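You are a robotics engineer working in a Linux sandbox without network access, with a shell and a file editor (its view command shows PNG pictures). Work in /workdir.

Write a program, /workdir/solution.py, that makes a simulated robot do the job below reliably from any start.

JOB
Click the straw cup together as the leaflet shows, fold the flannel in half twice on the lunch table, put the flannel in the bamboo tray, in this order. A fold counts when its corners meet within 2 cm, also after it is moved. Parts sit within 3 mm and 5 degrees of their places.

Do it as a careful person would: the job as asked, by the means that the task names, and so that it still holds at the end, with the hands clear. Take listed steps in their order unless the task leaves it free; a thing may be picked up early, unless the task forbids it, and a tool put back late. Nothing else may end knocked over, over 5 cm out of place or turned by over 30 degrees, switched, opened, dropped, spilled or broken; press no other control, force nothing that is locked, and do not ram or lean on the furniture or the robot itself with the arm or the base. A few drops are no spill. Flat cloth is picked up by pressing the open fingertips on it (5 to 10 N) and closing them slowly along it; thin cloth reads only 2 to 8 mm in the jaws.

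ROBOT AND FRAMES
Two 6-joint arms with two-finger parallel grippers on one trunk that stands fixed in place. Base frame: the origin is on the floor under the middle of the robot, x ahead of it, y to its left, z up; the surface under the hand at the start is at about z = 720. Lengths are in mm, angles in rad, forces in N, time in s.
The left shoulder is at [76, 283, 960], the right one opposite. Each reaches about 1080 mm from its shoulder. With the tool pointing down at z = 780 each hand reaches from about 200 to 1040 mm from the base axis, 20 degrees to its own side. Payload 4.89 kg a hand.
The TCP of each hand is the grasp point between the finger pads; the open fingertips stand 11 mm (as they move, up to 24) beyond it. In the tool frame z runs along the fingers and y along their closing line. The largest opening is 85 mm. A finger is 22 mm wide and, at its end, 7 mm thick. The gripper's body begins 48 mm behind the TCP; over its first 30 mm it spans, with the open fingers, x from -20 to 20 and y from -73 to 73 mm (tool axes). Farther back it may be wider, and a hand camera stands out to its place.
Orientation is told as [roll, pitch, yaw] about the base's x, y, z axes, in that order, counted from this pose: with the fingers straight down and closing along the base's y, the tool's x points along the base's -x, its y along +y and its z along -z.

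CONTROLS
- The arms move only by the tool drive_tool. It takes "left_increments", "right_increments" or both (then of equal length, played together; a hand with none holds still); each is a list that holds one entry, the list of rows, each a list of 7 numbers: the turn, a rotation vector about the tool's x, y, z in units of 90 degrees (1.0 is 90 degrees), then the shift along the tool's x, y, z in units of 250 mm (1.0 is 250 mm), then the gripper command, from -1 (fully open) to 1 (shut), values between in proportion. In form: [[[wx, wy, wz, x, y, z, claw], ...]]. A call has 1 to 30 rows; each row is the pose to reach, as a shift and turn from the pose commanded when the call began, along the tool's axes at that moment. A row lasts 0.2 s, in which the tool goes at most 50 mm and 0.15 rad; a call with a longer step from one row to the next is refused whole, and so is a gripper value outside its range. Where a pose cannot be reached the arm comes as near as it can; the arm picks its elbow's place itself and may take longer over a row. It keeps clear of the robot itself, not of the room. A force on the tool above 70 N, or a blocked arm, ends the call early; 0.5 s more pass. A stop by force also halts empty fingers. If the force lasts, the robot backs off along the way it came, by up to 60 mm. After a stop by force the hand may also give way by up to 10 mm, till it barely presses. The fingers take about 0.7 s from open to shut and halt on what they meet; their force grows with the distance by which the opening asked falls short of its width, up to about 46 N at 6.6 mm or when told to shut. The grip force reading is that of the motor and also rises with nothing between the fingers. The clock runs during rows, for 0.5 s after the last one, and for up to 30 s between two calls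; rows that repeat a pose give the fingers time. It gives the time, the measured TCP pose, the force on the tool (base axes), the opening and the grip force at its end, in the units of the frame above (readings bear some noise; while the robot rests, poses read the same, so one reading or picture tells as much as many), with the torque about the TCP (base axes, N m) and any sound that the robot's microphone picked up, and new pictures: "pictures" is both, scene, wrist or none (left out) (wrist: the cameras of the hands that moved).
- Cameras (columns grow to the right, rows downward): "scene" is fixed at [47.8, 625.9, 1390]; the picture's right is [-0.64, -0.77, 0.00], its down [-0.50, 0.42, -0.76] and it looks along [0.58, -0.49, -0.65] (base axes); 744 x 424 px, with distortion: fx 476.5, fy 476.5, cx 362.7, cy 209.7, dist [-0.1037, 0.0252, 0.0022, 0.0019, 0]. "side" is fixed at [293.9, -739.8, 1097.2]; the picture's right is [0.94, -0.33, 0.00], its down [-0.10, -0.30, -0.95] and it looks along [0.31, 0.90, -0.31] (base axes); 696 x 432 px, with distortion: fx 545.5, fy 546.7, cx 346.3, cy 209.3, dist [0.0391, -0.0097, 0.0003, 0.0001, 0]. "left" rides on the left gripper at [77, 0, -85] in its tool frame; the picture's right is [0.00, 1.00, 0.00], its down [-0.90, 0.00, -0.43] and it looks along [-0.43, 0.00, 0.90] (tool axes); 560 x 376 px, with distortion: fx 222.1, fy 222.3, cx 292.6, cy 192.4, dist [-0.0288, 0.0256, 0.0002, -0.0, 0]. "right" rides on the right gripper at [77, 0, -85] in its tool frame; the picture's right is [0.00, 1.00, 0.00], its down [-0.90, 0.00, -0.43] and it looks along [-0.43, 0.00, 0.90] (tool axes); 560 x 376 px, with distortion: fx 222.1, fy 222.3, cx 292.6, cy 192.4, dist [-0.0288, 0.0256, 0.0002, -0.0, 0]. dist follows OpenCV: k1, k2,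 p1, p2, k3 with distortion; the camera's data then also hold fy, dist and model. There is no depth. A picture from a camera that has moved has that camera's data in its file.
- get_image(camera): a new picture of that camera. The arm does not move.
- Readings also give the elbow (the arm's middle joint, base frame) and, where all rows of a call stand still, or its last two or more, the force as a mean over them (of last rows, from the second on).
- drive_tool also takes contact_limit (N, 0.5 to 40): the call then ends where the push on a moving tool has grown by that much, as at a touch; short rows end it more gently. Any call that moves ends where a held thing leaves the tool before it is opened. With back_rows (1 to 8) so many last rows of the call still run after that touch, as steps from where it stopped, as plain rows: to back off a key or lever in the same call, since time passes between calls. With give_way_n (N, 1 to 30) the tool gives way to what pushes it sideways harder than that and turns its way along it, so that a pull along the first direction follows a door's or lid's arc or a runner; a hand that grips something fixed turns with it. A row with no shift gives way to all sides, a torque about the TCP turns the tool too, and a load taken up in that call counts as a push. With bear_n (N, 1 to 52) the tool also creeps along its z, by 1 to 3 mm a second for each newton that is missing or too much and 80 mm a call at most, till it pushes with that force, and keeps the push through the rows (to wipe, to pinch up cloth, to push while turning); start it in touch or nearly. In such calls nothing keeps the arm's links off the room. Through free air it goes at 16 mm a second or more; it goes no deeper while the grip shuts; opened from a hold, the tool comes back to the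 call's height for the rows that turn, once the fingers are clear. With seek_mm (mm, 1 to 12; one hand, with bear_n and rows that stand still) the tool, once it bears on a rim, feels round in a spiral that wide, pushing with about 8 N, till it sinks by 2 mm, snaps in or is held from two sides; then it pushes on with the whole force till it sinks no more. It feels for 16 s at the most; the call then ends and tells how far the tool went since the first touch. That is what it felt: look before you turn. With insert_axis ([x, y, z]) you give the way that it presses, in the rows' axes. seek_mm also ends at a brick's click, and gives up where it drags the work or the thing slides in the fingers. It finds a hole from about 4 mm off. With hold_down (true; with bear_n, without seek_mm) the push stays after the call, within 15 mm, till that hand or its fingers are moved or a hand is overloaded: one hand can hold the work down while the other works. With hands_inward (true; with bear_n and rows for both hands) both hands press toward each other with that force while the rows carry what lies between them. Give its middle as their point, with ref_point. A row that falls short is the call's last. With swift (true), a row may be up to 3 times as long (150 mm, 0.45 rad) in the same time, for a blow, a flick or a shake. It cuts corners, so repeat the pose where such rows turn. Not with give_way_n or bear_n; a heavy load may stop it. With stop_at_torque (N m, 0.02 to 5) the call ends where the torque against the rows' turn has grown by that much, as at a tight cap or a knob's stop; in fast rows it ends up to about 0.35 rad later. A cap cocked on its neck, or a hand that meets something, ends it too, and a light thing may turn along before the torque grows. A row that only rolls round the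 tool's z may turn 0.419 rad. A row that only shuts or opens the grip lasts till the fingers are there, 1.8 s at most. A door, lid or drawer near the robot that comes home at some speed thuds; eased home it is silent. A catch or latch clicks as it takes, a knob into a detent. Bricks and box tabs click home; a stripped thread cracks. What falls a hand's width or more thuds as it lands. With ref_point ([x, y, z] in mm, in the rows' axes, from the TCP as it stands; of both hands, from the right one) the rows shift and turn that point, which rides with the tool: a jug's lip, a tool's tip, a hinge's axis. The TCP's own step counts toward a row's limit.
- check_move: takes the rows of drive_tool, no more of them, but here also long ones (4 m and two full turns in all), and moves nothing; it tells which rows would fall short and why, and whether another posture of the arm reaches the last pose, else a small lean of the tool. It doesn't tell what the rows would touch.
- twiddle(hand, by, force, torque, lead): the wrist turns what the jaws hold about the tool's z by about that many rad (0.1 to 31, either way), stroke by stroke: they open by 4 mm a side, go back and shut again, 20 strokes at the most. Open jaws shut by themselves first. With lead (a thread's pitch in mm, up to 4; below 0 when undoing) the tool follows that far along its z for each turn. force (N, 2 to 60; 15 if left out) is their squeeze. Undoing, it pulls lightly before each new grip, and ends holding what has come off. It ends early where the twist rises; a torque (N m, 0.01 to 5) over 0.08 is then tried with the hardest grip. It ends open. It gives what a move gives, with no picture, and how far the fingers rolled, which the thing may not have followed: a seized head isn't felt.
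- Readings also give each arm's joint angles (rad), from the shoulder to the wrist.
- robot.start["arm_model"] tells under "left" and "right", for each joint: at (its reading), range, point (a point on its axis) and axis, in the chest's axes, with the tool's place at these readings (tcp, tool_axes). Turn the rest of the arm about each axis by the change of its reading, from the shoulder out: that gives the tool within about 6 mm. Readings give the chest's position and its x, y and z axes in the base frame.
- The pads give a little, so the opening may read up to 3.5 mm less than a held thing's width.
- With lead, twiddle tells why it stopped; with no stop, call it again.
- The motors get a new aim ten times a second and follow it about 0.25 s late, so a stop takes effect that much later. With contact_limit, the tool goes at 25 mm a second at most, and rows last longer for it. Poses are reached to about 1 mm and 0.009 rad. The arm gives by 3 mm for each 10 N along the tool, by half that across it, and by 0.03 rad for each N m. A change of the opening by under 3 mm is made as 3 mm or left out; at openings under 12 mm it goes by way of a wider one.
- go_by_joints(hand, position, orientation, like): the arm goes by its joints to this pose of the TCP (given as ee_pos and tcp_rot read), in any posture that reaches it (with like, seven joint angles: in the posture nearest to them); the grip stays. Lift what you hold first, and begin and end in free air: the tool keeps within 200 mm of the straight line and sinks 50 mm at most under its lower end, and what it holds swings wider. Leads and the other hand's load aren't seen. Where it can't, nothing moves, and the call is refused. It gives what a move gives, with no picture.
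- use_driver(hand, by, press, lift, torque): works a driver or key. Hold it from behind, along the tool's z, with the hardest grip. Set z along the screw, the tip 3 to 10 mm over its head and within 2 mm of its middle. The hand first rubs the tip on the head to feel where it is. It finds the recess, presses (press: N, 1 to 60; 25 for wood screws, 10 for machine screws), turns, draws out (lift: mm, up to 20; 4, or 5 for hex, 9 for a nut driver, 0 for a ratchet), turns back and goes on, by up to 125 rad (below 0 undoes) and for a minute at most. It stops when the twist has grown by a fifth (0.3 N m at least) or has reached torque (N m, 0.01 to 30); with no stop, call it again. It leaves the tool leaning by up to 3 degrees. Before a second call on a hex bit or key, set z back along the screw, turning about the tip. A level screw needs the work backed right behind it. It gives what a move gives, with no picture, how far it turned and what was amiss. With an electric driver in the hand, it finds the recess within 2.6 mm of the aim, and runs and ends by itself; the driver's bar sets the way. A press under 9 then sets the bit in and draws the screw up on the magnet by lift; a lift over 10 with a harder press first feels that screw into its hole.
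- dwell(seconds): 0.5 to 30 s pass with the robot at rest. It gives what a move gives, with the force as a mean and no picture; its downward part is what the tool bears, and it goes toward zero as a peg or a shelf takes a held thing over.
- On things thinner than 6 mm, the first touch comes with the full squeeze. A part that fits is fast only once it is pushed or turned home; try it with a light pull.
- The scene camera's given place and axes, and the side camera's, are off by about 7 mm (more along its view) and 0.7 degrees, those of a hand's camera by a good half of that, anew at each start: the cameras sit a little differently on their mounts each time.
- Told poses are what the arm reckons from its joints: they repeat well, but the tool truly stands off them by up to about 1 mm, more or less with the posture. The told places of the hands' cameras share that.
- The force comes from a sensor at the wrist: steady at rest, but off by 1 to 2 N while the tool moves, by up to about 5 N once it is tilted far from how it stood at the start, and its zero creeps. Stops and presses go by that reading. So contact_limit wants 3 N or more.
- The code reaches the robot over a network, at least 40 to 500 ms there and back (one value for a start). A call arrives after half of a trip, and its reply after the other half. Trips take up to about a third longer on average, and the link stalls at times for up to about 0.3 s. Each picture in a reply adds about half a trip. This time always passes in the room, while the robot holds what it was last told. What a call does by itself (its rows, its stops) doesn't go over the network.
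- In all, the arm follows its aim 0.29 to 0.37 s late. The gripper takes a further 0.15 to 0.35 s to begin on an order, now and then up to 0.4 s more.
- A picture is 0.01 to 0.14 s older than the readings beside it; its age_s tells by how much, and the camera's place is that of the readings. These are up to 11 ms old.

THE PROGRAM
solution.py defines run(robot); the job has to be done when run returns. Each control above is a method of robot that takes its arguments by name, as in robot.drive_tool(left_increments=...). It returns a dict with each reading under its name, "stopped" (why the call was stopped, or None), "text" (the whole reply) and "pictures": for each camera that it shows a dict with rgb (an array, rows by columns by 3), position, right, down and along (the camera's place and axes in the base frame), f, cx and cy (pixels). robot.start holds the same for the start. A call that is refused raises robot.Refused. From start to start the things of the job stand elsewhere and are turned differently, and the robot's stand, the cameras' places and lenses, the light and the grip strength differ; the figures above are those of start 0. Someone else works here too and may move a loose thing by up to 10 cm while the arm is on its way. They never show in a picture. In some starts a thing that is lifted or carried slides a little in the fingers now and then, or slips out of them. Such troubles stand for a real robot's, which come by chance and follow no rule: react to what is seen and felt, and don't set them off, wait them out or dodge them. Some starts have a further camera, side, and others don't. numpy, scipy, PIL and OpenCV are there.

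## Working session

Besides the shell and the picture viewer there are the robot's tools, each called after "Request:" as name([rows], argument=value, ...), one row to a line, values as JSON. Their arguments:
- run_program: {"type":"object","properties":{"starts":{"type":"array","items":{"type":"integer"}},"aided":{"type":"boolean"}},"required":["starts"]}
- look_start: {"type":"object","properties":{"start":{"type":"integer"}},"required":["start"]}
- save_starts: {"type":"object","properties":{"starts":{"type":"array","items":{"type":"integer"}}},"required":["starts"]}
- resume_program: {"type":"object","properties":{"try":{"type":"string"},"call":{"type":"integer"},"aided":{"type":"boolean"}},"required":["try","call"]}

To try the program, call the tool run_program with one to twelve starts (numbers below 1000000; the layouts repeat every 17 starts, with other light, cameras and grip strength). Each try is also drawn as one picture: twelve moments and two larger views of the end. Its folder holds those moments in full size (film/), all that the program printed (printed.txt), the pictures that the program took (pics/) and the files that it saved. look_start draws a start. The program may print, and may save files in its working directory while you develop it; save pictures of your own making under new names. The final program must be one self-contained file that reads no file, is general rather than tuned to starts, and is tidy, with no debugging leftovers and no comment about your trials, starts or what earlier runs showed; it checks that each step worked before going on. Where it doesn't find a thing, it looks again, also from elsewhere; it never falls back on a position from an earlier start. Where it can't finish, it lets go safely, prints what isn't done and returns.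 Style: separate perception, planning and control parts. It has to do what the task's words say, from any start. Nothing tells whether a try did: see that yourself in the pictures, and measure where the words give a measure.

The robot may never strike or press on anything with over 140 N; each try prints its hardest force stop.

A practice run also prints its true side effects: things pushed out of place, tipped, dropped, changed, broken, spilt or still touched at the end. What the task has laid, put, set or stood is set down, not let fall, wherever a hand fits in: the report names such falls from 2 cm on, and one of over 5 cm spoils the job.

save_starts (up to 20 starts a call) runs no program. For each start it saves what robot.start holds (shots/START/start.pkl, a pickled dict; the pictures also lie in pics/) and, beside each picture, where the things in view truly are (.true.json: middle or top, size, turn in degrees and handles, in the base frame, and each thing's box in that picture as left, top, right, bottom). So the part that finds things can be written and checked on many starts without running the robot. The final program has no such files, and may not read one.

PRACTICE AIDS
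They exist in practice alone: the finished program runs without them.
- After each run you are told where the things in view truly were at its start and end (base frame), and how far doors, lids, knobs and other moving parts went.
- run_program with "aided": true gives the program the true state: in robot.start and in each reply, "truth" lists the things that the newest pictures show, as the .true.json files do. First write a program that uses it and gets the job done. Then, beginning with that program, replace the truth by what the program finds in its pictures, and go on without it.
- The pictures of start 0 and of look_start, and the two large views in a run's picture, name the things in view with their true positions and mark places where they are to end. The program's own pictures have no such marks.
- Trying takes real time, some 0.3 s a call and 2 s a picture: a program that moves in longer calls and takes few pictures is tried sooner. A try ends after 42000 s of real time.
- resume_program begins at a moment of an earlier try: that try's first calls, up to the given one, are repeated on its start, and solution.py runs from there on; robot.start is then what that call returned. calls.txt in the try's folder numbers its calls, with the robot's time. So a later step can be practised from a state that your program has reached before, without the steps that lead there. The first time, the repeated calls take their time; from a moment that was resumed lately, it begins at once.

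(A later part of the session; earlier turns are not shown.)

```bash
cd /workdir && cat src/f_clothplan.py src/g_control.py
```

```text
# ---------------------------------------------------------------------------
# Planning: the flannel
# ---------------------------------------------------------------------------

def fingertips_at(place, axes, gap, side=None):
    """The pose that puts the middle of the fingertips, or the pad of the finger on one side, at a place."""
    if side is not None:
        place = place - axes[:, 1] * np.sign(axes[:, 1] @ side) * gap / 2
    return Way(place - axes[:, 2] * finger_reach(gap), axes)


@dataclass
class Pinch:
    """Open fingers set on the cloth; they close about the spot, or toward the finger on one side."""
    spot: np.ndarray
    axes: np.ndarray
    opening: float
    side: np.ndarray = None

    def pose(self, z, gap):
        return fingertips_at(at(self.spot, z), self.axes, gap, self.side)

    def height(self, tcp):
        """z of the fingertips for a place of the open hand."""
        return tcp[2] - self.pose(0, self.opening).place[2]

    def closing(self, z, steps=6):
        """Rows that shut the fingers, which lag by a row, with their tips kept on one level."""
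        asked = list(np.linspace(self.opening, 14, steps + 1)[1:]) + [0, 0]
        actual = [self.opening] + asked[:steps - 1] + [12, 8]
        return [self.pose(z + .05 * i, gap)._replace(opening=order) for i, (order, gap) in enumerate(zip(asked, actual))]


class Scoop(Pinch):
    """The finger on one side pins the packet, while the other slides under its edge along the table."""

    def pose(self, z, gap, pinned=None):
        rise = (z if pinned is None else pinned) + .5
        lean = min(30, np.degrees(np.arcsin(np.clip(rise / (gap + 7), 0, 1))))
        return fingertips_at(at(self.spot, z), leaned(self.axes, -self.side, lean), gap, self.side)

    def closing(self, z, steps=None):
        asked = [74, 64, 54, 46, 38, 32, 26, 20, 14, 0, 0]
        return [self.pose(z, gap)._replace(opening=order) for order, gap in zip(asked, [self.opening] + asked[:8] + [16, 16])]


def corner_pinch(tip, centre, side, base):
    """Along the corner's diagonal, so that it points outward when the cloth is laid; side is 1 for the left hand."""
    inward = unit(tip.inward + unit(centre - tip.place))
    yaw = heading(inward) + 90 * side
    if abs(wrap(yaw - heading(tip.place - base))) > 155:
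        yaw += 180
    return Pinch(tip.place + 42 * inward, pointing_down(yaw), 60)


def laying_ways(scene, y, side):
    """One hand's way to lower the hanging cloth past the table's edge and draw it flat onto the top.

    side is 1 for the left hand and -1 for the right one.
    """
    course = ((-20, 330, 90, 0), (-20, 210, 90, 0), (75, 180, 80, 0), (195, 100, 65, 0),
              (280, 65, 50, 0), (340, 58, 45, 0), (328, 34, 45, 8))
    return [Way(np.array([scene.edge + ahead, y - side * slack, z]), pointing_down(-side * yaw))
            for ahead, z, yaw, slack in course]


def middle_pinches(corners):
    """For the left and the right hand: the ends of the line that halves the flat cloth."""
    near_left, near_right, far_right, far_left = corners
    leftward = unit(near_left - near_right)
    return [Pinch(near + unit(far - near) * 147 - side * 39 * leftward,
                  pointing_down(nearest_yaw(np.cross(Z, leftward), -90 * side)), 76)
            for near, far, side in ((near_left, far_left, 1), (near_right, far_right, -1))]


def first_fold_ways(scene, offset, axes, hanging_lean):
    """One hand's way to hang the halved cloth past the table's edge and draw it onto the top, fold first."""
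    course = ((5, 160, hanging_lean), (5, 80, hanging_lean), (45, 70, hanging_lean), (100, 65, min(hanging_lean, 60)),
              (185, 33, 30), (210, 30, 30))
    return [fingertips_at(np.array([scene.edge + ahead, scene.cloth_line, z]) + offset, leaned(axes, X, lean), 10)
            for ahead, z, lean in course]


def second_fold(corners):
    """The pinch at the strip's right end, the way over to its left end, and the way out of the cloth."""
    near_left, near_right, far_right, far_left = corners
    leftward = unit(near_left - near_right)
    inward = np.cross(leftward, Z)
    upright = pointing_down(nearest_yaw(leftward, 0))
    pinch = Pinch(near_right + 53 * leftward + 50 * inward, leaned(upright, leftward, -7), 60, leftward)
    end = near_left - (53 - SECOND_FOLD_OVERSHOOT) * leftward + 50 * inward
    over = []
    for t in np.linspace(0, 1, 9)[1:]:
        place = pinch.spot + (end - pinch.spot) * (1 - np.cos(np.pi * t)) / 2
        axes = leaned(upright, leftward, -7 + 67 * min(1, 1.3 * t))
        over.append(fingertips_at(at(place, 30 - 8 * t + 53 * np.sin(np.pi * t)), axes, 10, leftward))
    out = [fingertips_at(at(end, 22 + .05 * i), axes, gap, leftward)._replace(opening=order)
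           for i, (order, gap) in enumerate(zip((14, 30, 45, 60, 75, 75, 75), (10, 14, 30, 45, 60, 75, 75)))]
    out += [fingertips_at(at(end + away * leftward, z), axes, 75, leftward) for away, z in ((29, 32), (73, 52), (73, 122))]
    return pinch, over, out


def corner_scoop(patch, open_corner):
    """The scoop along the packet's diagonal at the corner where the flannel's four corners meet."""
    corner = min(patch.corners(), key=lambda c: distance(c, open_corner))
    outward = towards(heading(corner - patch.centre) + wrap(patch.heading + 45 - heading(corner - patch.centre), 90))
    return Scoop(corner - 74 * outward, pointing_down(nearest_yaw(outward, 0)), WIDE_OPEN - 1, -outward)


def lies_in(patch, tray):
    return np.abs((patch.border - tray.centre) @ turn(Z, tray.heading))[:, :2].max() < TRAY_SIDE / 2 + 3


def drag_to_tray(scoop, axes, z, packet_centre, tray):
    """The way that draws the packet, corner first, along a diagonal into the tray; and the way out of it."""
    start, facing = at(scoop.spot, 0), heading(-scoop.side)
    course = heading(tray.centre - packet_centre)
    arrival = course + wrap(tray.heading + 45 - course, 90)
    end = at(tray.centre, 0) + turn(Z, arrival - facing) @ (start - packet_centre)
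    lead = distance(start, end) / 2.5
    knots = np.array([start, start + lead * towards((course + facing) / 2), end - lead * towards(arrival), end])
    drag = []
    for t in np.linspace(0, 1, 11)[1:]:
        place = np.array([(1 - t) ** 3, 3 * (1 - t) ** 2 * t, 3 * (1 - t) * t ** 2, t ** 3]) @ knots
        spin = turn(Z, wrap(arrival - facing) * min(1, 1.25 * t))
        drag.append(fingertips_at(at(place, z + (35 if t < .85 else 25)), spin @ axes, 16, spin @ scoop.side))
    drag.append(fingertips_at(at(end, z + 9), spin @ axes, 16, spin @ scoop.side))
    out = [fingertips_at(at(end, z + 9 + rise), spin @ axes, gap, spin @ scoop.side)._replace(opening=order)
           for order, gap, rise in zip((14, 28, 42, 56, 70, 70, 70, 70), (16, 16, 28, 42, 56, 70, 70, 70),
                                       (0, .05, .1, .15, .2, .25, .3, 50))]
    return drag, out, end + 74 * towards(arrival)


# ---------------------------------------------------------------------------
# Control
# ---------------------------------------------------------------------------

class Arm:
    """One arm: its readings, the pose last commanded, and its simple moves."""

    def __init__(self, rig, side):
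        self.rig, self.side, self.camera = rig, side, Camera()
        self.base = at(rig.robot.start['arm_model'][side]['point'][0], 0)
        self.aim = Way(self.tcp, self.tool_axes, WIDE_OPEN)

    def reading(self, name):
        return np.array(self.rig.readings[f'{self.side}_{name}'], float)

    @property
    def tcp(self):
        return self.reading('ee_pos') - self.rig.table_height * Z

    @property
    def tool_axes(self):
        return Rotation.from_euler('xyz', self.reading('tcp_rot')).as_matrix() @ pointing_down(0)

    @property
    def gap(self):
        return float(self.reading('finger_gap'))

    @property
    def force(self):
        return self.reading('contact_force')

    @property
    def laden(self):
        return self.gap > 1.5 and self.reading('grip_force') > 4

    @property
    def yaw(self):
        return attitude(self.aim.axes, heading(self.aim.place - self.base))[1]

    def take_pose_as_aim(self):
        self.aim = Way(self.tcp, self.tool_axes, self.aim.opening)

    def row(self, way):
        turning = Rotation.from_matrix(self.aim.axes.T @ way.axes).as_rotvec() / (np.pi / 2)
        shift = (way.place - self.aim.place) @ self.aim.axes / 250
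        return [float(v) for v in (*turning, *shift, np.clip(1 - 2 * way.opening / WIDE_OPEN, -1, 1))]

    def between(self, start, end, count):
        """Poses from one to another, turning the way that the wrist's last joint allows."""
        (lean, yaw), (last_lean, last_yaw) = (attitude(w.axes, heading(w.place - self.base)) for w in (start, end))
        return [Way(start.place + t * (end.place - start.place),
                    Rotation.from_rotvec(lean + t * (last_lean - lean)).as_matrix()
                    @ pointing_down(yaw + t * (last_yaw - yaw)), end.opening)
                for t in np.arange(1, count + 1) / count]

    def rows_needed(self, start, end, step):
        axes = [start.axes] + [way.axes for way in self.between(start, end, 6)]
        turning = 6 * max(Rotation.from_matrix(a.T @ b).magnitude() for a, b in zip(axes, axes[1:]))
        return max(1, int(np.ceil(max(np.linalg.norm(end.place - start.place) / step, turning / .135))))

    def can_reach(self, *ways):
        rows, start = [], self.aim
        for way in ways:
            way = way._replace(opening=self.aim.opening)
            rows += [self.row(w) for w in self.between(start, way, 4)]
            start = way
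        return 'short' not in self.rig.robot.check_move(**{f'{self.side}_increments': [rows]})['text']

    def go(self, *ways, **options):
        return self.rig.drive({self: ways}, **options)

    def look(self, *ways, **options):
        """Move, come to rest and take a picture."""
        self.go(*(ways or [Way()]), hold=2, pictures='wrist', **options)
        return View(self.rig.pictures[self.side], self.camera, self.rig.table_height,
                    self.tcp, self.tool_axes, self.gap)

    def over_to(self, way, level=TRAVEL_LEVEL):
        """The ways that rise to a level, cross, and come down to a pose."""
        level = max(level, min(self.aim.place[2], way.place[2]))
        return [Way(at(self.aim.place, max(level, self.aim.place[2]))),
                Way(at(way.place, max(level, way.place[2])), way.axes, way.opening), way]

    def shift(self, by, **options):
        return self.go(Way(self.aim.place + by), **options)

    def touch(self, place, force, step=4):
        """Move toward a place; tells whether something was met on the way."""
        return self.go(Way(place), step=step, contact_limit=force)

    def centre(self, point, target):
        """Bring a point of the tool frame exactly above a target."""
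        for _ in range(3):
            error = (target - self.tcp - self.tool_axes @ point) * [1, 1, 0]
            if np.linalg.norm(error) < .25:
                break
            self.shift(error, hold=1)

    def press(self, force, resting, until):
        """Push down, by steps, till the force has grown this much or a condition holds; then ease off."""
        start = self.tcp[2]
        for share in (.5, .8, 1, 1, 1):
            missing = share * force - (self.force[2] - resting)
            if until() or start - self.tcp[2] > 9 or (share == 1 and missing < 2):
                break
            self.shift(-GIVE * abs(self.aim.axes[2, 2]).clip(.5) * max(missing, 2) * Z, step=3, hold=1)
        for _ in range(3):
            if self.force[2] - resting > 4:
                self.shift(GIVE * (self.force[2] - resting) * Z)

    def feel_for_hole(self):
        self.go(Way(), hold=2, bear_n=12, seek_mm=4, insert_axis=[float(v) for v in -Z @ self.aim.axes])
        self.shift(Z * GIVE * max(self.force[2], 0))
        self.take_pose_as_aim()

    def let_go(self):
        """Set down whatever the fingers hold, open them and rise."""
        if self.aim.opening == WIDE_OPEN and self.tcp[2] > TRAVEL_LEVEL:
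            return
        self.take_pose_as_aim()
        if self.laden:
            self.touch(at(self.aim.place, 28), 5)
        self.go(Way(opening=min(self.gap + 24, WIDE_OPEN)), hold=2, lenient=True)
        self.go(Way(at(self.aim.place, max(self.aim.place[2], TRAVEL_LEVEL))), step=25, lenient=True)


class Rig:
    """The robot: plays ways as rows, for one arm or both together."""

    def __init__(self, robot):
        self.robot, self.readings, self.pictures = robot, robot.start, {}
        self.table_height, self.clicks = TABLE_HEIGHT, 0
        self.left, self.right = Arm(self, 'left'), Arm(self, 'right')

    def set_table_level(self, z):
        self.table_height += z
        for arm in (self.left, self.right):
            arm.aim = arm.aim._replace(place=arm.aim.place - z * Z)

    def drive(self, paths, step=45, hold=0, pictures=None, lenient=False, **options):
        """Tells whether the move was stopped; a stop that the options do not ask for is a Trouble."""
        poses = {arm: [arm.aim] for arm in paths}
        for ways in zip(*paths.values()):
            ends = {arm: Way(*(old if new is None else new for old, new in zip(poses[arm][-1], way)))
                    for arm, way in zip(paths, ways)}
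            count = max(arm.rows_needed(poses[arm][-1], ends[arm], step) for arm in paths)
            for arm in paths:
                poses[arm] += arm.between(poses[arm][-1], ends[arm], count)
        poses = {arm: rows[1:] + rows[-1:] * hold for arm, rows in poses.items()}
        while any(poses.values()):
            count = min(self._rows_for_a_call(arm, rows) for arm, rows in poses.items())
            now = {arm: rows[:count] for arm, rows in poses.items()}
            poses = {arm: rows[count:] for arm, rows in poses.items()}
            wanted = {'pictures': pictures} if pictures and not any(poses.values()) else {}
            stopped = self._play(now, **options, **wanted)
            if stopped and not (options or lenient):
                raise Trouble(f'a move was stopped: {stopped}')
            if stopped:
                return True
        return False

    @staticmethod
    def _rows_for_a_call(arm, rows):
        turned = [Rotation.from_matrix(arm.aim.axes.T @ way.axes).magnitude() for way in rows[:30]]
        return next((i for i, angle in enumerate(turned) if angle > 2.9), len(turned))

    def _play(self, poses, **options):
        rows = {f'{arm.side}_increments': [[arm.row(way) for way in ways]] for arm, ways in poses.items()}
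        try:
            reply = self.robot.drive_tool(**rows, **options)
        except self.robot.Refused as refusal:
            raise Trouble(f'a move was refused: {refusal}') from refusal
        self.readings, self.pictures = reply, reply.get('pictures', {})
        self.clicks += any(sound in str(reply.get('heard', '')) for sound in ('snap', 'click'))
        for arm, ways in poses.items():
            arm.aim = ways[-1]
            adrift = np.linalg.norm(arm.force) < 2.5 and np.linalg.norm(arm.tcp - arm.aim.place) > 2
            if reply['stopped'] or adrift or f'{arm.side} hand out of reach' in reply['text']:
                arm.take_pose_as_aim()
        return reply['stopped']


def persist(rig, step, tries, recover=None):
    """Run a step till it ends without a Trouble; after each one the hands let go, and recover prepares the next try."""
    for attempt in range(tries):
        try:
            if attempt and recover:
                recover()
            return step()
        except Trouble:
            for arm in (rig.left, rig.right):
                arm.let_go()
            if attempt == tries - 1:
                raise
```

```bash
cd /workdir && cat src/h_cup.py
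```

```text
# ---------------------------------------------------------------------------
# The job: the cup
# ---------------------------------------------------------------------------

class Lookout:
    """The right hand's camera keeps the scene up to date."""

    POSTS = ((600, -210, 0, 0), (600, -210, 0, 25), (520, -480, 0, 15), (650, -50, 30, 10), (600, -350, -70, 10))

    def __init__(self, rig, scene):
        self.rig, self.arm, self.scene = rig, rig.right, scene
        self.ruled_out = {}     # by kind: a place where it has just been missed

    def overviews(self):
        """Ever more pictures from high up."""
        views = []
        for x, y, yaw, lean in self.POSTS:
            way = Way(np.array([x, y, 335.0]), leaned(pointing_down(yaw), towards(yaw), lean))
            views.append(self.arm.look(*self.arm.over_to(way)))
            yield views

    def views_around(self, middle, height):
        arm = self.arm
        ways = [camera_above(middle - .18 * height * towards(yaw), height, yaw)._replace(opening=WIDE_OPEN)
                for yaw in heading(middle - arm.base) + np.array([-90, 0, 90])]
        return [arm.look(*arm.over_to(way, height - 85)) for way in ways]

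    def search(self, kind, views):
        scene = self.scene
        if kind is HOLDER and scene.in_cup:
            face = search_seated(scene.cup_face, views, scene.may_hold_a_part)
            return face and Body(HOLDER, at(face.foot, 0), Z)
        missed = self.ruled_out.get(kind)
        return search(kind, views, lambda place: scene.may_hold_a_part(place)
                      and (missed is None or distance(place, missed) > 20), scene.bodies.get(kind))

    def search_widely(self, kind):
        for views in self.overviews():
            body = self.search(kind, views[-1:])
            if body:
                return body
        raise Trouble(f'the {kind.name} is nowhere to be seen')

    def survey(self):
        """Find the table's edge, the parts and the board; then gauge the table's height and the camera."""
        scene = self.scene
        for views in self.overviews():
            scene.edge = scene.edge or find_table_edge(views[-1])
            if scene.edge and len(views) > 1:
                found = {kind: scene.bodies.get(kind) or self.search(kind, views[-2:]) for kind in (HOLDER,) + PARTS}
                scene.bodies = {kind: body for kind, body in found.items() if body}
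                if len(scene.bodies) > 3:
                    middle = np.median([body.foot for body in scene.bodies.values()], 0)
                    scene.board = find_rectangle(views, BOARD_SIDES, at(middle, BOARD_THICKNESS), 130)
                if scene.board and len(scene.bodies) == len(found):
                    break
        if not scene.board or HOLDER not in scene.bodies:
            raise Trouble('the holder or the board with the parts is nowhere to be seen')
        self.gauge_table()
        self.gauge_camera()

    def gauge_table(self):
        arm, spot = self.arm, assembly_spot(self.scene)
        arm.go(*arm.over_to(Way(at(spot, 50), pointing_down(0), 14)))
        if not arm.touch(at(spot, 0), 4):
            raise Trouble('the table is not where it was seen')
        level = arm.tcp[2] - finger_reach(arm.gap)
        if abs(level) > 2.5:
            self.rig.set_table_level(level)

    def gauge_camera(self):
        """Views from three sides tell how the camera sits on the hand, and just where the parts are."""
        scene = self.scene
        views = self.views_around(np.mean([body.foot for body in scene.bodies.values()], 0), 275)
        self.note_board(views)
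        seen = [self.search(kind, views) for kind in scene.bodies]
        guesses = [settled(body, scene.sure_level(body)) for body in seen if body]
        if len(guesses) < 3:
            raise Trouble('too few parts are seen from near by')
        scene.bodies.update({body.kind: body for body in fit(guesses, views, calibrate=True)})
        scene.handles = handle_heading(scene.bodies[HOLDER], views)
        self.note_board(views)

    def note_board(self, views):
        scene = self.scene
        scene.move_board(find_rectangle(views, BOARD_SIDES, scene.board.centre, 110) or scene.board)
        straw = scene.bodies.get(STRAW)
        if straw and straw.tilt < 20 and STRAW not in scene.in_cup:
            scene.stand = at(straw.point(STAND_TOP - BOARD_THICKNESS), 0)

    def take_stock(self):
        """After things have moved: find the cup, the loose parts and the board anew."""
        scene = self.scene
        views = self.views_around((2 * scene.board.centre + scene.cup) / 3, 330)
        scene.bodies[HOLDER] = self.search(HOLDER, views) or self.search_widely(HOLDER)
        for kind in PARTS[len(scene.in_cup):]:
            body = self.search(kind, views)
            if body:
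                scene.bodies[kind] = body
        scene.handles = handle_heading(scene.bodies[HOLDER], views)
        if scene.in_cup:
            scene.place_cup(scene.cup)
        self.note_board(views)

    def look_closely(self, kind):
        """Find a loose part in two pictures from just above it; where it has gone, follow it."""
        arm, scene = self.arm, self.scene
        self.ruled_out = {}
        for _ in range(4):
            if kind not in scene.bodies:
                scene.bodies[kind] = self.search_widely(kind)
            body = scene.bodies[kind]
            grasp = plan_grasp(scene, body, arm.base, arm.yaw)
            axes = pointing_down(attitude(grasp.axes, heading(body.foot - arm.base))[1])
            aside = body.middle - axes @ CAMERA_PLACE
            obstacles = scene.obstacles()
            level = max(passing_height(obstacles, aside, body.middle, 30), 90)
            crossing = max(level, passing_height(obstacles, arm.aim.place, aside, 45))
            views = [arm.look(*arm.over_to(Way(at(aside, level), axes, max(kind.opening, 60)), crossing)),
                     arm.look(Way(at(body.middle, level)))]
            found = search(kind, views, lambda place: distance(place, body.middle) < 40, body)
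            if found and distance(found.middle, body.middle) < 20:
                scene.bodies[kind], = fit([settled(found)], views, (2, 1.2))
                if kind is HOLDER:
                    scene.handles = handle_heading(found, views)
                self.ruled_out = {}
                return scene.bodies[kind]
            if not found and kind is not HOLDER:
                self.ruled_out = {kind: scene.bodies.pop(kind).middle}
            self.take_stock()
        raise Trouble(f'the {kind.name} cannot be found from near by')

    def is_still_there(self, body):
        view = self.arm.look()
        seen, = fit([Guess(body, (3, 3, 0), (1, 1, 1))], [view], (4, 2, 1.2))
        return distance(seen.middle, body.middle) < 3 and agreement(seen, [view]) > .3

    def sight_cup(self, kind, axes_for_cup, below):
        """Find a part of the cup with the camera right above it; gives the picture.

        The hand or its load reaches so far below the TCP.
        """
        arm, scene = self.arm, self.scene
        lowest = kind.grip_at - 2 if kind is STRAW else kind.hidden
        for _ in range(3):
            axes = axes_for_cup()
            obstacles = scene.obstacles()
            place = scene.cup - axes @ CAMERA_PLACE
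            level = max(scene.cup_top + 18 + below, passing_height(obstacles, place, scene.cup, below + 6))
            crossing = max(level, passing_height(obstacles, arm.aim.place, place, below + 6))
            view = arm.look(*arm.over_to(Way(at(place, level), axes), crossing), step=30)
            body, = fit([Guess(scene.bodies[kind], (8, 8, 0), lowest=lowest)], [view], (4, 2, 1.2))
            if agreement(body, [view], lowest) > .3 and distance(body.foot, scene.cup) < 5:
                scene.place_cup(body.foot)
                return view
            scene.place_cup((self.search(HOLDER, [view]) or self.search_widely(HOLDER)).foot)
            scene.handles = handle_heading(scene.bodies[HOLDER], [view])
        raise Trouble(f'the {kind.name} is not to be seen in the cup')

    def check_cup(self, kind):
        self.arm.go(Way(opening=WIDE_OPEN))
        self.sight_cup(kind, lambda: pointing_down(self.arm.yaw), 24)


class CupJob:
    """The right hand moves the holder off the flannel's strip of table and builds the cup in it."""

    MATE = {LINER: HOLDER, BAND: LINER, LID: LINER, STRAW: LID, MOUTHPIECE: STRAW, COVER: LID}

    def __init__(self, rig, scene, lookout):
        self.rig, self.arm, self.scene, self.lookout = rig, rig.right, scene, lookout

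    def reach_for(self, kind):
        """Bring the open fingers round a loose part; gives the part and the grasp."""
        arm, scene = self.arm, self.scene
        for _ in range(3):
            body = self.lookout.look_closely(kind)
            grasp = plan_grasp(scene, body, arm.base, arm.yaw)
            level = max(arm.aim.place[2], grasp.place[2] + 30) + (50 if body.tilt > 5 else 0)
            above = grasp.place + grasp.axes[:, 2] * (level - grasp.place[2]) / grasp.axes[2, 2]
            arm.go(*arm.over_to(grasp._replace(place=above), level), step=30)
            if not arm.touch(grasp.place, 6, step=5) and self.lookout.is_still_there(body):
                return body, grasp
            arm.go(Way(above), step=25)
            self.lookout.take_stock()
        raise Trouble(f'the {kind.name} does not stay where it is seen')

    def holds(self, kind):
        return abs(self.arm.gap - kind.grip_width) < 3

    def move_holder(self):
        """Carry the empty holder, low and lightly held, to the assembly spot."""
        arm, scene = self.arm, self.scene
        for _ in range(3):
            holder, grasp = self.reach_for(HOLDER)
            arm.go(Way(opening=HOLDER.grip_width + 6), hold=2, lenient=True)
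            arm.go(Way(opening=HOLDER.grip_width - 1), hold=2, lenient=True)
            spot, obstacles, below = assembly_spot(scene), scene.obstacles(HOLDER), grasp.place[2] - holder.foot[2]
            corner = np.array([spot[0], holder.foot[1], 0])
            level = max(passing_height(obstacles, a, b, below) for a, b in ((holder.foot, corner), (corner, spot)))
            lengthwise = pointing_down(nearest_yaw(X, arm.yaw))
            arm.go(Way(at(holder.foot, level)), Way(at(corner, level)), Way(axes=lengthwise), Way(at(spot, level)),
                   Way(at(spot, below + 12)), step=35)
            arm.touch(at(spot, below - 1), 4, step=3)
            arm.go(Way(opening=WIDE_OPEN), lenient=True)
            scene.bodies[HOLDER], scene.handles = Body(HOLDER, spot, Z), 90.0
            if distance(self.lookout.look_closely(HOLDER).foot, spot) < 60:
                return
        raise Trouble('the holder cannot be carried aside')

    def lay_aside(self, body, held):
        """Carry a held, lying part to where the holder first stood, and lay it with its top end toward the robot."""
        arm, scene = self.arm, self.scene
        spot, below = scene.free_spot, arm.aim.place[2] - scene.level(body.middle)[0]
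        level = passing_height(scene.obstacles(body.kind), body.middle, spot, below + 6, radius=90)
        spin = np.clip(wrap(arm.yaw + 180 - heading(body.axis)), -130, 130) - arm.yaw
        arm.go(Way(at(arm.aim.place, level)), Way(at(spot, level)), Way(axes=turn(Z, spin) @ arm.aim.axes),
               Way(at(spot, below + 14)), step=30)
        arm.touch(at(spot, below - 3), 4, step=3)
        scene.bodies[body.kind] = held.carried(arm.tcp, arm.tool_axes)
        arm.go(Way(opening=min(arm.gap + 20, WIDE_OPEN)), hold=2, lenient=True)

    def pick_up(self, kind):
        """Gives the part in the tool frame, and the grasp."""
        arm = self.arm
        for _ in range(3):
            body, grasp = self.reach_for(kind)
            arm.go(Way(opening=0), hold=1, lenient=True)
            held = body.seen_from(arm.tcp, arm.tool_axes)
            if arm.laden and body.lying and angle_between(grasp.axes[:, 2], -Z) < 1:
                self.lay_aside(body, held)
            elif self.holds(kind):
                axis = unit(held.axis * [1, 0, 1])
                return Body(kind, held.point(kind.grip_at) * [1, 0, 1] - axis * kind.grip_at, axis), grasp
            else:
                break
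        raise Trouble(f'the {kind.name} is not between the fingers')

    def bring_over_cup(self, held):
        """Carry the part to the cup and look at both; gives the part in the tool frame anew."""
        arm, scene, kind = self.arm, self.scene, held.kind
        if angle_between(held.axis, -Z) < 30:
            view = self.lookout.sight_cup(self.MATE[kind], lambda: fitting_attitudes(scene, held, arm.base)[0],
                                          held.foot[2])
        else:
            level = scene.cup_top + 50 + kind.grip_at
            arm.go(Way(at(arm.aim.place, level)), step=25)
            for axes in fitting_attitudes(scene, held, arm.base):
                ways = [Way(at(scene.cup, z) - axes @ held.foot, axes) for z in (level - kind.grip_at, kind.seat - 8)]
                if arm.can_reach(*ways):
                    break
            else:
                raise Trouble(f'the arm cannot hold the {kind.name} upright over the cup')
            view = arm.look(ways[0], step=30)
        if not self.holds(kind):
            raise Trouble(f'the {kind.name} has slipped out of the fingers')
        guess = Guess(held.carried(view.tcp, view.tool_axes), (1.5, .2, 2), (1 if kind is STRAW else .3, 2.5, 0),
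                      view.tool_axes, pivot=kind.grip_at + 5, lowest=0)
        return fit([guess], [view], (4, 2, 1.2))[0].seen_from(view.tcp, view.tool_axes)

    def lower_into_cup(self, held):
        """Tells whether the part went past the rim that it enters."""
        arm, cup, kind = self.arm, self.scene.cup, held.kind
        axis = arm.aim.axes @ held.axis
        axes = turn(np.cross(axis, Z), angle_between(axis, Z)) @ arm.aim.axes
        offset = -axes @ held.foot

        def entered():
            return (arm.tcp + arm.tool_axes @ held.foot)[2] < kind.entry - min(.35 * (kind.entry - kind.seat), 8)

        arm.go(Way(at(cup + offset, arm.aim.place[2]), axes), Way(at(cup, self.scene.cup_top + 16) + offset), step=25)
        if not arm.touch(at(cup, kind.entry + 3) + offset, 5, step=5):
            arm.centre(held.foot, cup)
            if not arm.touch(at(arm.aim.place, kind.seat - 12 + offset[2]), 9, step=4):
                raise Trouble(f'the {kind.name} met nothing where the cup should be')
        if not entered():
            arm.feel_for_hole()
            if entered():
                arm.touch(at(arm.aim.place, kind.seat - 12 + offset[2]), 9, step=4)
        if not self.holds(kind):
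            raise Trouble(f'the {kind.name} has slipped out of the fingers')
        return entered()

    def press_from_above(self, kind, done):
        """Push a part that sits loosely in the cup home with the fingertips on its top."""
        arm, scene = self.arm, self.scene
        rim = max(r for r, h in kind.section if h == kind.height)
        gap = 2 * rim - 9 if rim > 20 else 0
        top = kind.seat + kind.height + finger_reach(gap)
        arm.go(*arm.over_to(Way(at(scene.cup, top + 22), pointing_down(nearest_yaw(towards(scene.handles + 90), 0)), gap),
                            top + 60), hold=1)
        resting = arm.force[2]
        if not arm.touch(at(scene.cup, top - 6), 6):
            raise Trouble(f'the {kind.name} is not on the cup')
        arm.press(CLICK_FORCE if kind.clicks else SEATING_FORCE, resting, done)
        standing_out = arm.tcp[2] - top
        arm.shift(40 * Z)
        if standing_out > 3 and not done():
            raise Trouble(f'the {kind.name} does not go home')

    def insert(self, kind, clicked):
        """Fetch a part and push it into the cup; tells whether that has brought it home."""
        arm, scene = self.arm, self.scene
        if kind not in scene.bodies or scene.bodies[kind].lying:
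            self.lookout.check_cup(self.MATE[kind])
        held, grasp = self.pick_up(kind)
        del scene.bodies[kind]
        try:
            for remaining in (2, 1, 0):
                held = self.bring_over_cup(held)
                resting = arm.force[2]
                if self.lower_into_cup(held):
                    break
                arm.shift(25 * Z, step=15)
                if not remaining:
                    raise Trouble(f'the {kind.name} catches on the rim')
        except Trouble:
            if self.holds(kind):
                self.put_back(kind, grasp)
            raise
        upright = angle_between(held.axis, -Z) < 30
        arm.press(SIDEWAYS_FORCE if not upright else CLICK_FORCE if kind.clicks else SEATING_FORCE, resting, clicked)
        scene.in_cup.append(kind)
        scene.place_cup(scene.cup)
        arm.go(Way(opening=kind.opening), hold=1, lenient=True)
        away = -arm.aim.axes[:, 2] * (kind.height - kind.grip_at + 15 if upright else kind.radius + 25)
        arm.go(Way(arm.aim.place + away), Way(arm.aim.place + away + (0 if upright else 80) * Z), step=20)
        return clicked() or upright and not kind.clicks

    def put_back(self, kind, grasp):
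        """After a mishap: take a part that is still held back to above its old place."""
        lift = STAND_TOP + 5 if kind is STRAW else 15
        self.arm.go(*self.arm.over_to(Way(grasp.place + lift * Z, grasp.axes), self.scene.cup_top + kind.grip_at + 50),
                    step=30, lenient=True)

    def add(self, kind):
        clicks = self.rig.clicks

        def clicked():
            return self.rig.clicks > clicks

        if kind in self.scene.in_cup or not self.insert(kind, clicked):
            self.press_from_above(kind, clicked)

    def clear_the_strip(self):
        persist(self.rig, self.move_holder, 5, self.lookout.take_stock)

    def assemble(self):
        for kind in PARTS:
            persist(self.rig, partial(self.add, kind), 6, self.lookout.take_stock)
        self.lookout.check_cup(COVER)
```

```bash
cd /workdir && cat src/i_flannel.py src/j_run.py; cat tmp/build.py
```

```text
# ---------------------------------------------------------------------------
# The job: the flannel
# ---------------------------------------------------------------------------

class FlannelJob:
    """Both hands spread the flannel and fold it once; the left one folds it again and takes it to the tray."""

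    def __init__(self, rig, scene):
        self.rig, self.scene, self.left, self.right = rig, scene, rig.left, rig.right
        self.sides = {rig.left: 1, rig.right: -1}
        self.patch = None           # the flannel as last seen
        self.open_corner = None     # where its four corners lie once it is folded

    def spot(self, ahead, aside=0.0, z=0.0):
        """A place counted from the table's edge and the middle of the free strip."""
        return np.array([self.scene.edge + ahead, self.scene.cloth_line + aside, z])

    def park(self, arm):
        side = self.sides[arm]
        if side * (arm.aim.place[1] - self.scene.cloth_line) < 290 or arm.aim.place[2] < TRAVEL_LEVEL:
            arm.go(*arm.over_to(Way(self.spot(200, side * 320, 250), pointing_down(0), WIDE_OPEN)))

    def look_down(self, arm, place, height):
        self.park(self.right if arm is self.left else self.left)
        offset = at(place, 0) - arm.base
        place = arm.base + unit(offset) * min(np.linalg.norm(offset), 770)
        return arm.look(*arm.over_to(camera_above(place, height, 0, 10)._replace(opening=WIDE_OPEN), 150))

    def observe(self, arm, near, level=3.0, height=400.0):
        """Find the whole flannel, from above; level is how high its outline lies."""
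        for shift in (0, 0, 0, 200 * Y, -400 * Y):
            patch = find_flannel(self.look_down(arm, near + shift, height), self.scene.edge, level)
            if patch and patch.whole:
                self.patch = patch
                return patch
            near, height = patch.centre if patch else near + shift, min(height + 35, 470)
        raise Trouble('the flannel is not to be seen as a whole')

    def pinch(self, pinches, force=10.0):
        """Set the open fingers on the cloth and close them along it."""
        drive, level = self.rig.drive, {}
        drive({arm: arm.over_to(p.pose(28, p.opening)._replace(opening=p.opening), 130) for arm, p in pinches.items()})
        for arm, p in pinches.items():
            if not arm.touch(p.pose(-6, p.opening).place, 3.5):
                raise Trouble('the fingers met nothing where the flannel should be')
            level[arm] = p.height(arm.tcp) - GIVE * force
        drive({arm: [p.pose(level[arm] + .5, p.opening), p.pose(level[arm], p.opening)] + p.closing(level[arm])
               for arm, p in pinches.items()}, hold=1, lenient=True)
        drive({arm: [p.pose(28, 10)] for arm, p in pinches.items()}, step=15)
        self.check_hold(*pinches)

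    @staticmethod
    def check_hold(*arms):
        if min(arm.gap for arm in arms) < 1.5:
            raise Trouble('the flannel is not between the fingers')

    def release(self, arms, opening):
        """Open the fingers where they are, and draw them back out of the cloth."""
        self.rig.drive({arm: [Way(arm.aim.place + i * Z, None, opening) for i in range(4)]
                        + [Way(arm.aim.place - 30 * arm.aim.axes[:, 2] + 5 * Z),
                           Way(arm.aim.place - 30 * arm.aim.axes[:, 2] + 60 * Z, pointing_down(arm.yaw))]
                        for arm in arms})

    def slide(self, start, goal, spin=0.0):
        """Push the cloth over the table under the open fingertips."""
        arm = self.left
        arm.go(*arm.over_to(Way(at(start, 75), pointing_down(70), WIDE_OPEN)))
        if not arm.touch(at(start, 8), 4):
            raise Trouble('the fingers met nothing where the flannel should be')
        z = arm.tcp[2] - 1.5
        arm.go(Way(at(start, z)), Way(at(goal, z), pointing_down(70 + spin)), Way(at(goal, z + 4)), step=20)
        arm.shift(50 * Z)

    def corners_to_lift(self):
        """Two neighbouring corners, the right one first, after bringing them within reach of both hands."""
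        goal = self.spot(180, -15)
        for remaining in (2, 1, 0):
            pairs = self.patch.corner_pairs()
            if not pairs:
                raise Trouble('the flannel shows no two corners')
            right, left = sorted(pairs[0], key=lambda tip: tip.place[1])
            askew = heading(left.place - right.place) - 90
            if not remaining or abs(askew) < 50 and distance(self.patch.centre, goal) < 90:
                return right, left
            self.slide(self.patch.centre, goal, np.clip(-askew, -45, 45))
            self.observe(self.left, goal + 25 * X, height=360)

    def lay_out(self):
        """Lift the flannel by two corners, let it hang out and draw it flat onto the table."""
        drive = self.rig.drive
        tips = self.corners_to_lift()
        self.park(self.left)
        for arm, tip in zip((self.right, self.left), tips):
            self.pinch({arm: corner_pinch(tip, self.patch.centre, self.sides[arm], arm.base)}, 9)
        drive({arm: [Way(at(arm.aim.place, 160)), Way(self.spot(155, side * 95, 350), pointing_down(-70 * side))]
               for arm, side in self.sides.items()}, step=35)
        drive({arm: [Way(self.spot(155, side * 165, 350))] for arm, side in self.sides.items()},
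              step=3, contact_limit=3)
        self.check_hold(*self.sides)
        drive({arm: laying_ways(self.scene, arm.tcp[1] - 3 * side, side) for arm, side in self.sides.items()}, step=28)
        self.release(self.sides, 30)

    def spread(self):
        self.observe(self.left, self.patch.centre if self.patch else self.spot(250, 140))
        self.lay_out()
        patch = self.observe(self.right, self.spot(245))
        if patch.area < .92 * CLOTH_SIDE ** 2 or np.abs(patch.sides() - CLOTH_SIDE).max() > 25:
            raise Trouble('the flannel does not lie flat')

    def fold_once(self):
        """Lift the flannel by its middle line, so that the halves hang together, and lay it down."""
        drive, corners = self.rig.drive, self.patch.corners()
        self.pinch(dict(zip(self.sides, middle_pinches(corners))))
        straighten = turn(Z, 90 - heading(corners[0] - corners[1]))
        middle = (self.left.aim.place + self.right.aim.place) / 2
        ways = {arm: first_fold_ways(self.scene, straighten @ (arm.aim.place - middle) * [1, 1, 0],
                                     straighten @ arm.aim.axes, HANGING_LEAN[arm.side]) for arm in self.sides}
        drive({arm: [Way(at(arm.aim.place, 170)), w[0]] for arm, w in ways.items()}, step=25, hold=3)
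        self.check_hold(*self.sides)
        drive({arm: w[1:3] for arm, w in ways.items()}, step=15)
        drive({arm: w[3:] for arm, w in ways.items()}, step=20)
        self.check_hold(*self.sides)
        self.release(self.sides, 36)
        near, right, far, left = self.observe(self.right, self.spot(165), 7, 330).sides()
        if max(abs(near - CLOTH_SIDE), abs(far - CLOTH_SIDE)) > 30 or max(abs(right - 143), abs(left - 143)) > 25:
            raise Trouble('the halves of the flannel do not lie on each other')

    def fold_again(self):
        """Carry the strip's right end over onto its left end."""
        arm, corners = self.left, self.patch.corners()
        pinch, over, out = second_fold(corners)
        self.park(self.right)
        self.pinch({arm: pinch}, 11)
        arm.go(*over, step=20)
        self.check_hold(arm)
        arm.go(*out, step=20)
        self.open_corner = corners[0]
        packet = self.observe(arm, (corners[0] + corners[2]) / 2 + 70 * Y, 12, 300)
        if np.abs(packet.sides() - 152).max() > 30:
            raise Trouble('the quarters of the flannel do not lie on each other')

    def fold(self):
        persist(self.rig, self.spread, 4)
        self.fold_once()
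        self.fold_again()

    def find_tray(self):
        near = self.spot(235, 350, TRAY_RIM)
        for shift, height in ((0, 400), (-60 * X, 440), (80 * Y + 60 * X, 440)):
            view = self.look_down(self.left, near + shift, height)
            tray = find_rectangle([view], (TRAY_SIDE,) * 2, near, 180)
            if tray:
                return tray
        raise Trouble('the tray is nowhere to be seen')

    def scoop_up(self, scoop):
        """Clamp all four layers near the open corner; gives the height of the packet's top."""
        arm = self.left
        arm.go(*arm.over_to(scoop.pose(38, scoop.opening, 18)._replace(opening=scoop.opening), 130))
        if not arm.touch(arm.aim.place - 30 * Z, 4):
            raise Trouble('the fingers met nothing where the flannel should be')
        top = 38 + arm.tcp[2] - scoop.pose(38, scoop.opening, 18).place[2] - 1.5
        arm.go(*scoop.closing(top), hold=1, lenient=True)
        self.check_hold(arm)
        return top

    def put_in_tray(self):
        """Draw the packet by its open corner, so that the layers cannot shift there, into the tray."""
        arm = self.left
        tray = self.find_tray()
        for _ in range(3):
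            packet = self.observe(arm, self.patch.centre, 12, 300)
            if lies_in(packet, tray):
                return
            scoop = corner_scoop(packet, self.open_corner)
            top = self.scoop_up(scoop)
            carrying = leaned(arm.aim.axes, scoop.side, 40)
            drag, out, self.open_corner = drag_to_tray(scoop, carrying, top, packet.centre, tray)
            arm.go(Way(arm.aim.place + 10 * Z), fingertips_at(at(scoop.spot, top + 25), carrying, 16, scoop.side),
                   step=10)
            arm.go(*drag, step=22)
            arm.go(*out, step=20)
            self.patch.centre = at(tray.centre, 0)
            tray = self.find_tray()
        raise Trouble('the flannel does not come to lie in the tray')


# ---------------------------------------------------------------------------
# The whole job
# ---------------------------------------------------------------------------

def run(robot):
    rig, scene = Rig(robot), Scene()
    lookout = Lookout(rig, scene)
    cup, flannel = CupJob(rig, scene, lookout), FlannelJob(rig, scene)
    steps = (('find the things', lookout.survey, 2, True),
             ('clear the holder out of the way', cup.clear_the_strip, 1, True),
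             ('click the cup together', cup.assemble, 1, False),
             ('fold the flannel twice', flannel.fold, 2, True),
             ('put the flannel in the tray', flannel.put_in_tray, 2, True))
    rig.left.go(*rig.left.over_to(Way(np.array([560.0, 330, 335]), pointing_down(0), WIDE_OPEN)), lenient=True)
    for index, (name, step, tries, needed_later) in enumerate(steps):
        try:
            persist(rig, step, tries)
        except Trouble as trouble:
            print(f'Not done: {name} ({trouble}).')
            if needed_later:
                for later in steps[index + 1:]:
                    print(f'Not done: {later[0]}.')
                return
import glob,sys
src=''.join(open(f).read() for f in sorted(glob.glob('/workdir/src/[a-y]_*.py')))
for extra in sys.argv[1:]: src+=open(f'/workdir/tmp/{extra}.py').read()
open('/workdir/solution.py','w').write(src); compile(src,'solution.py','exec'); print(len(src.split('\n')),'lines')
```

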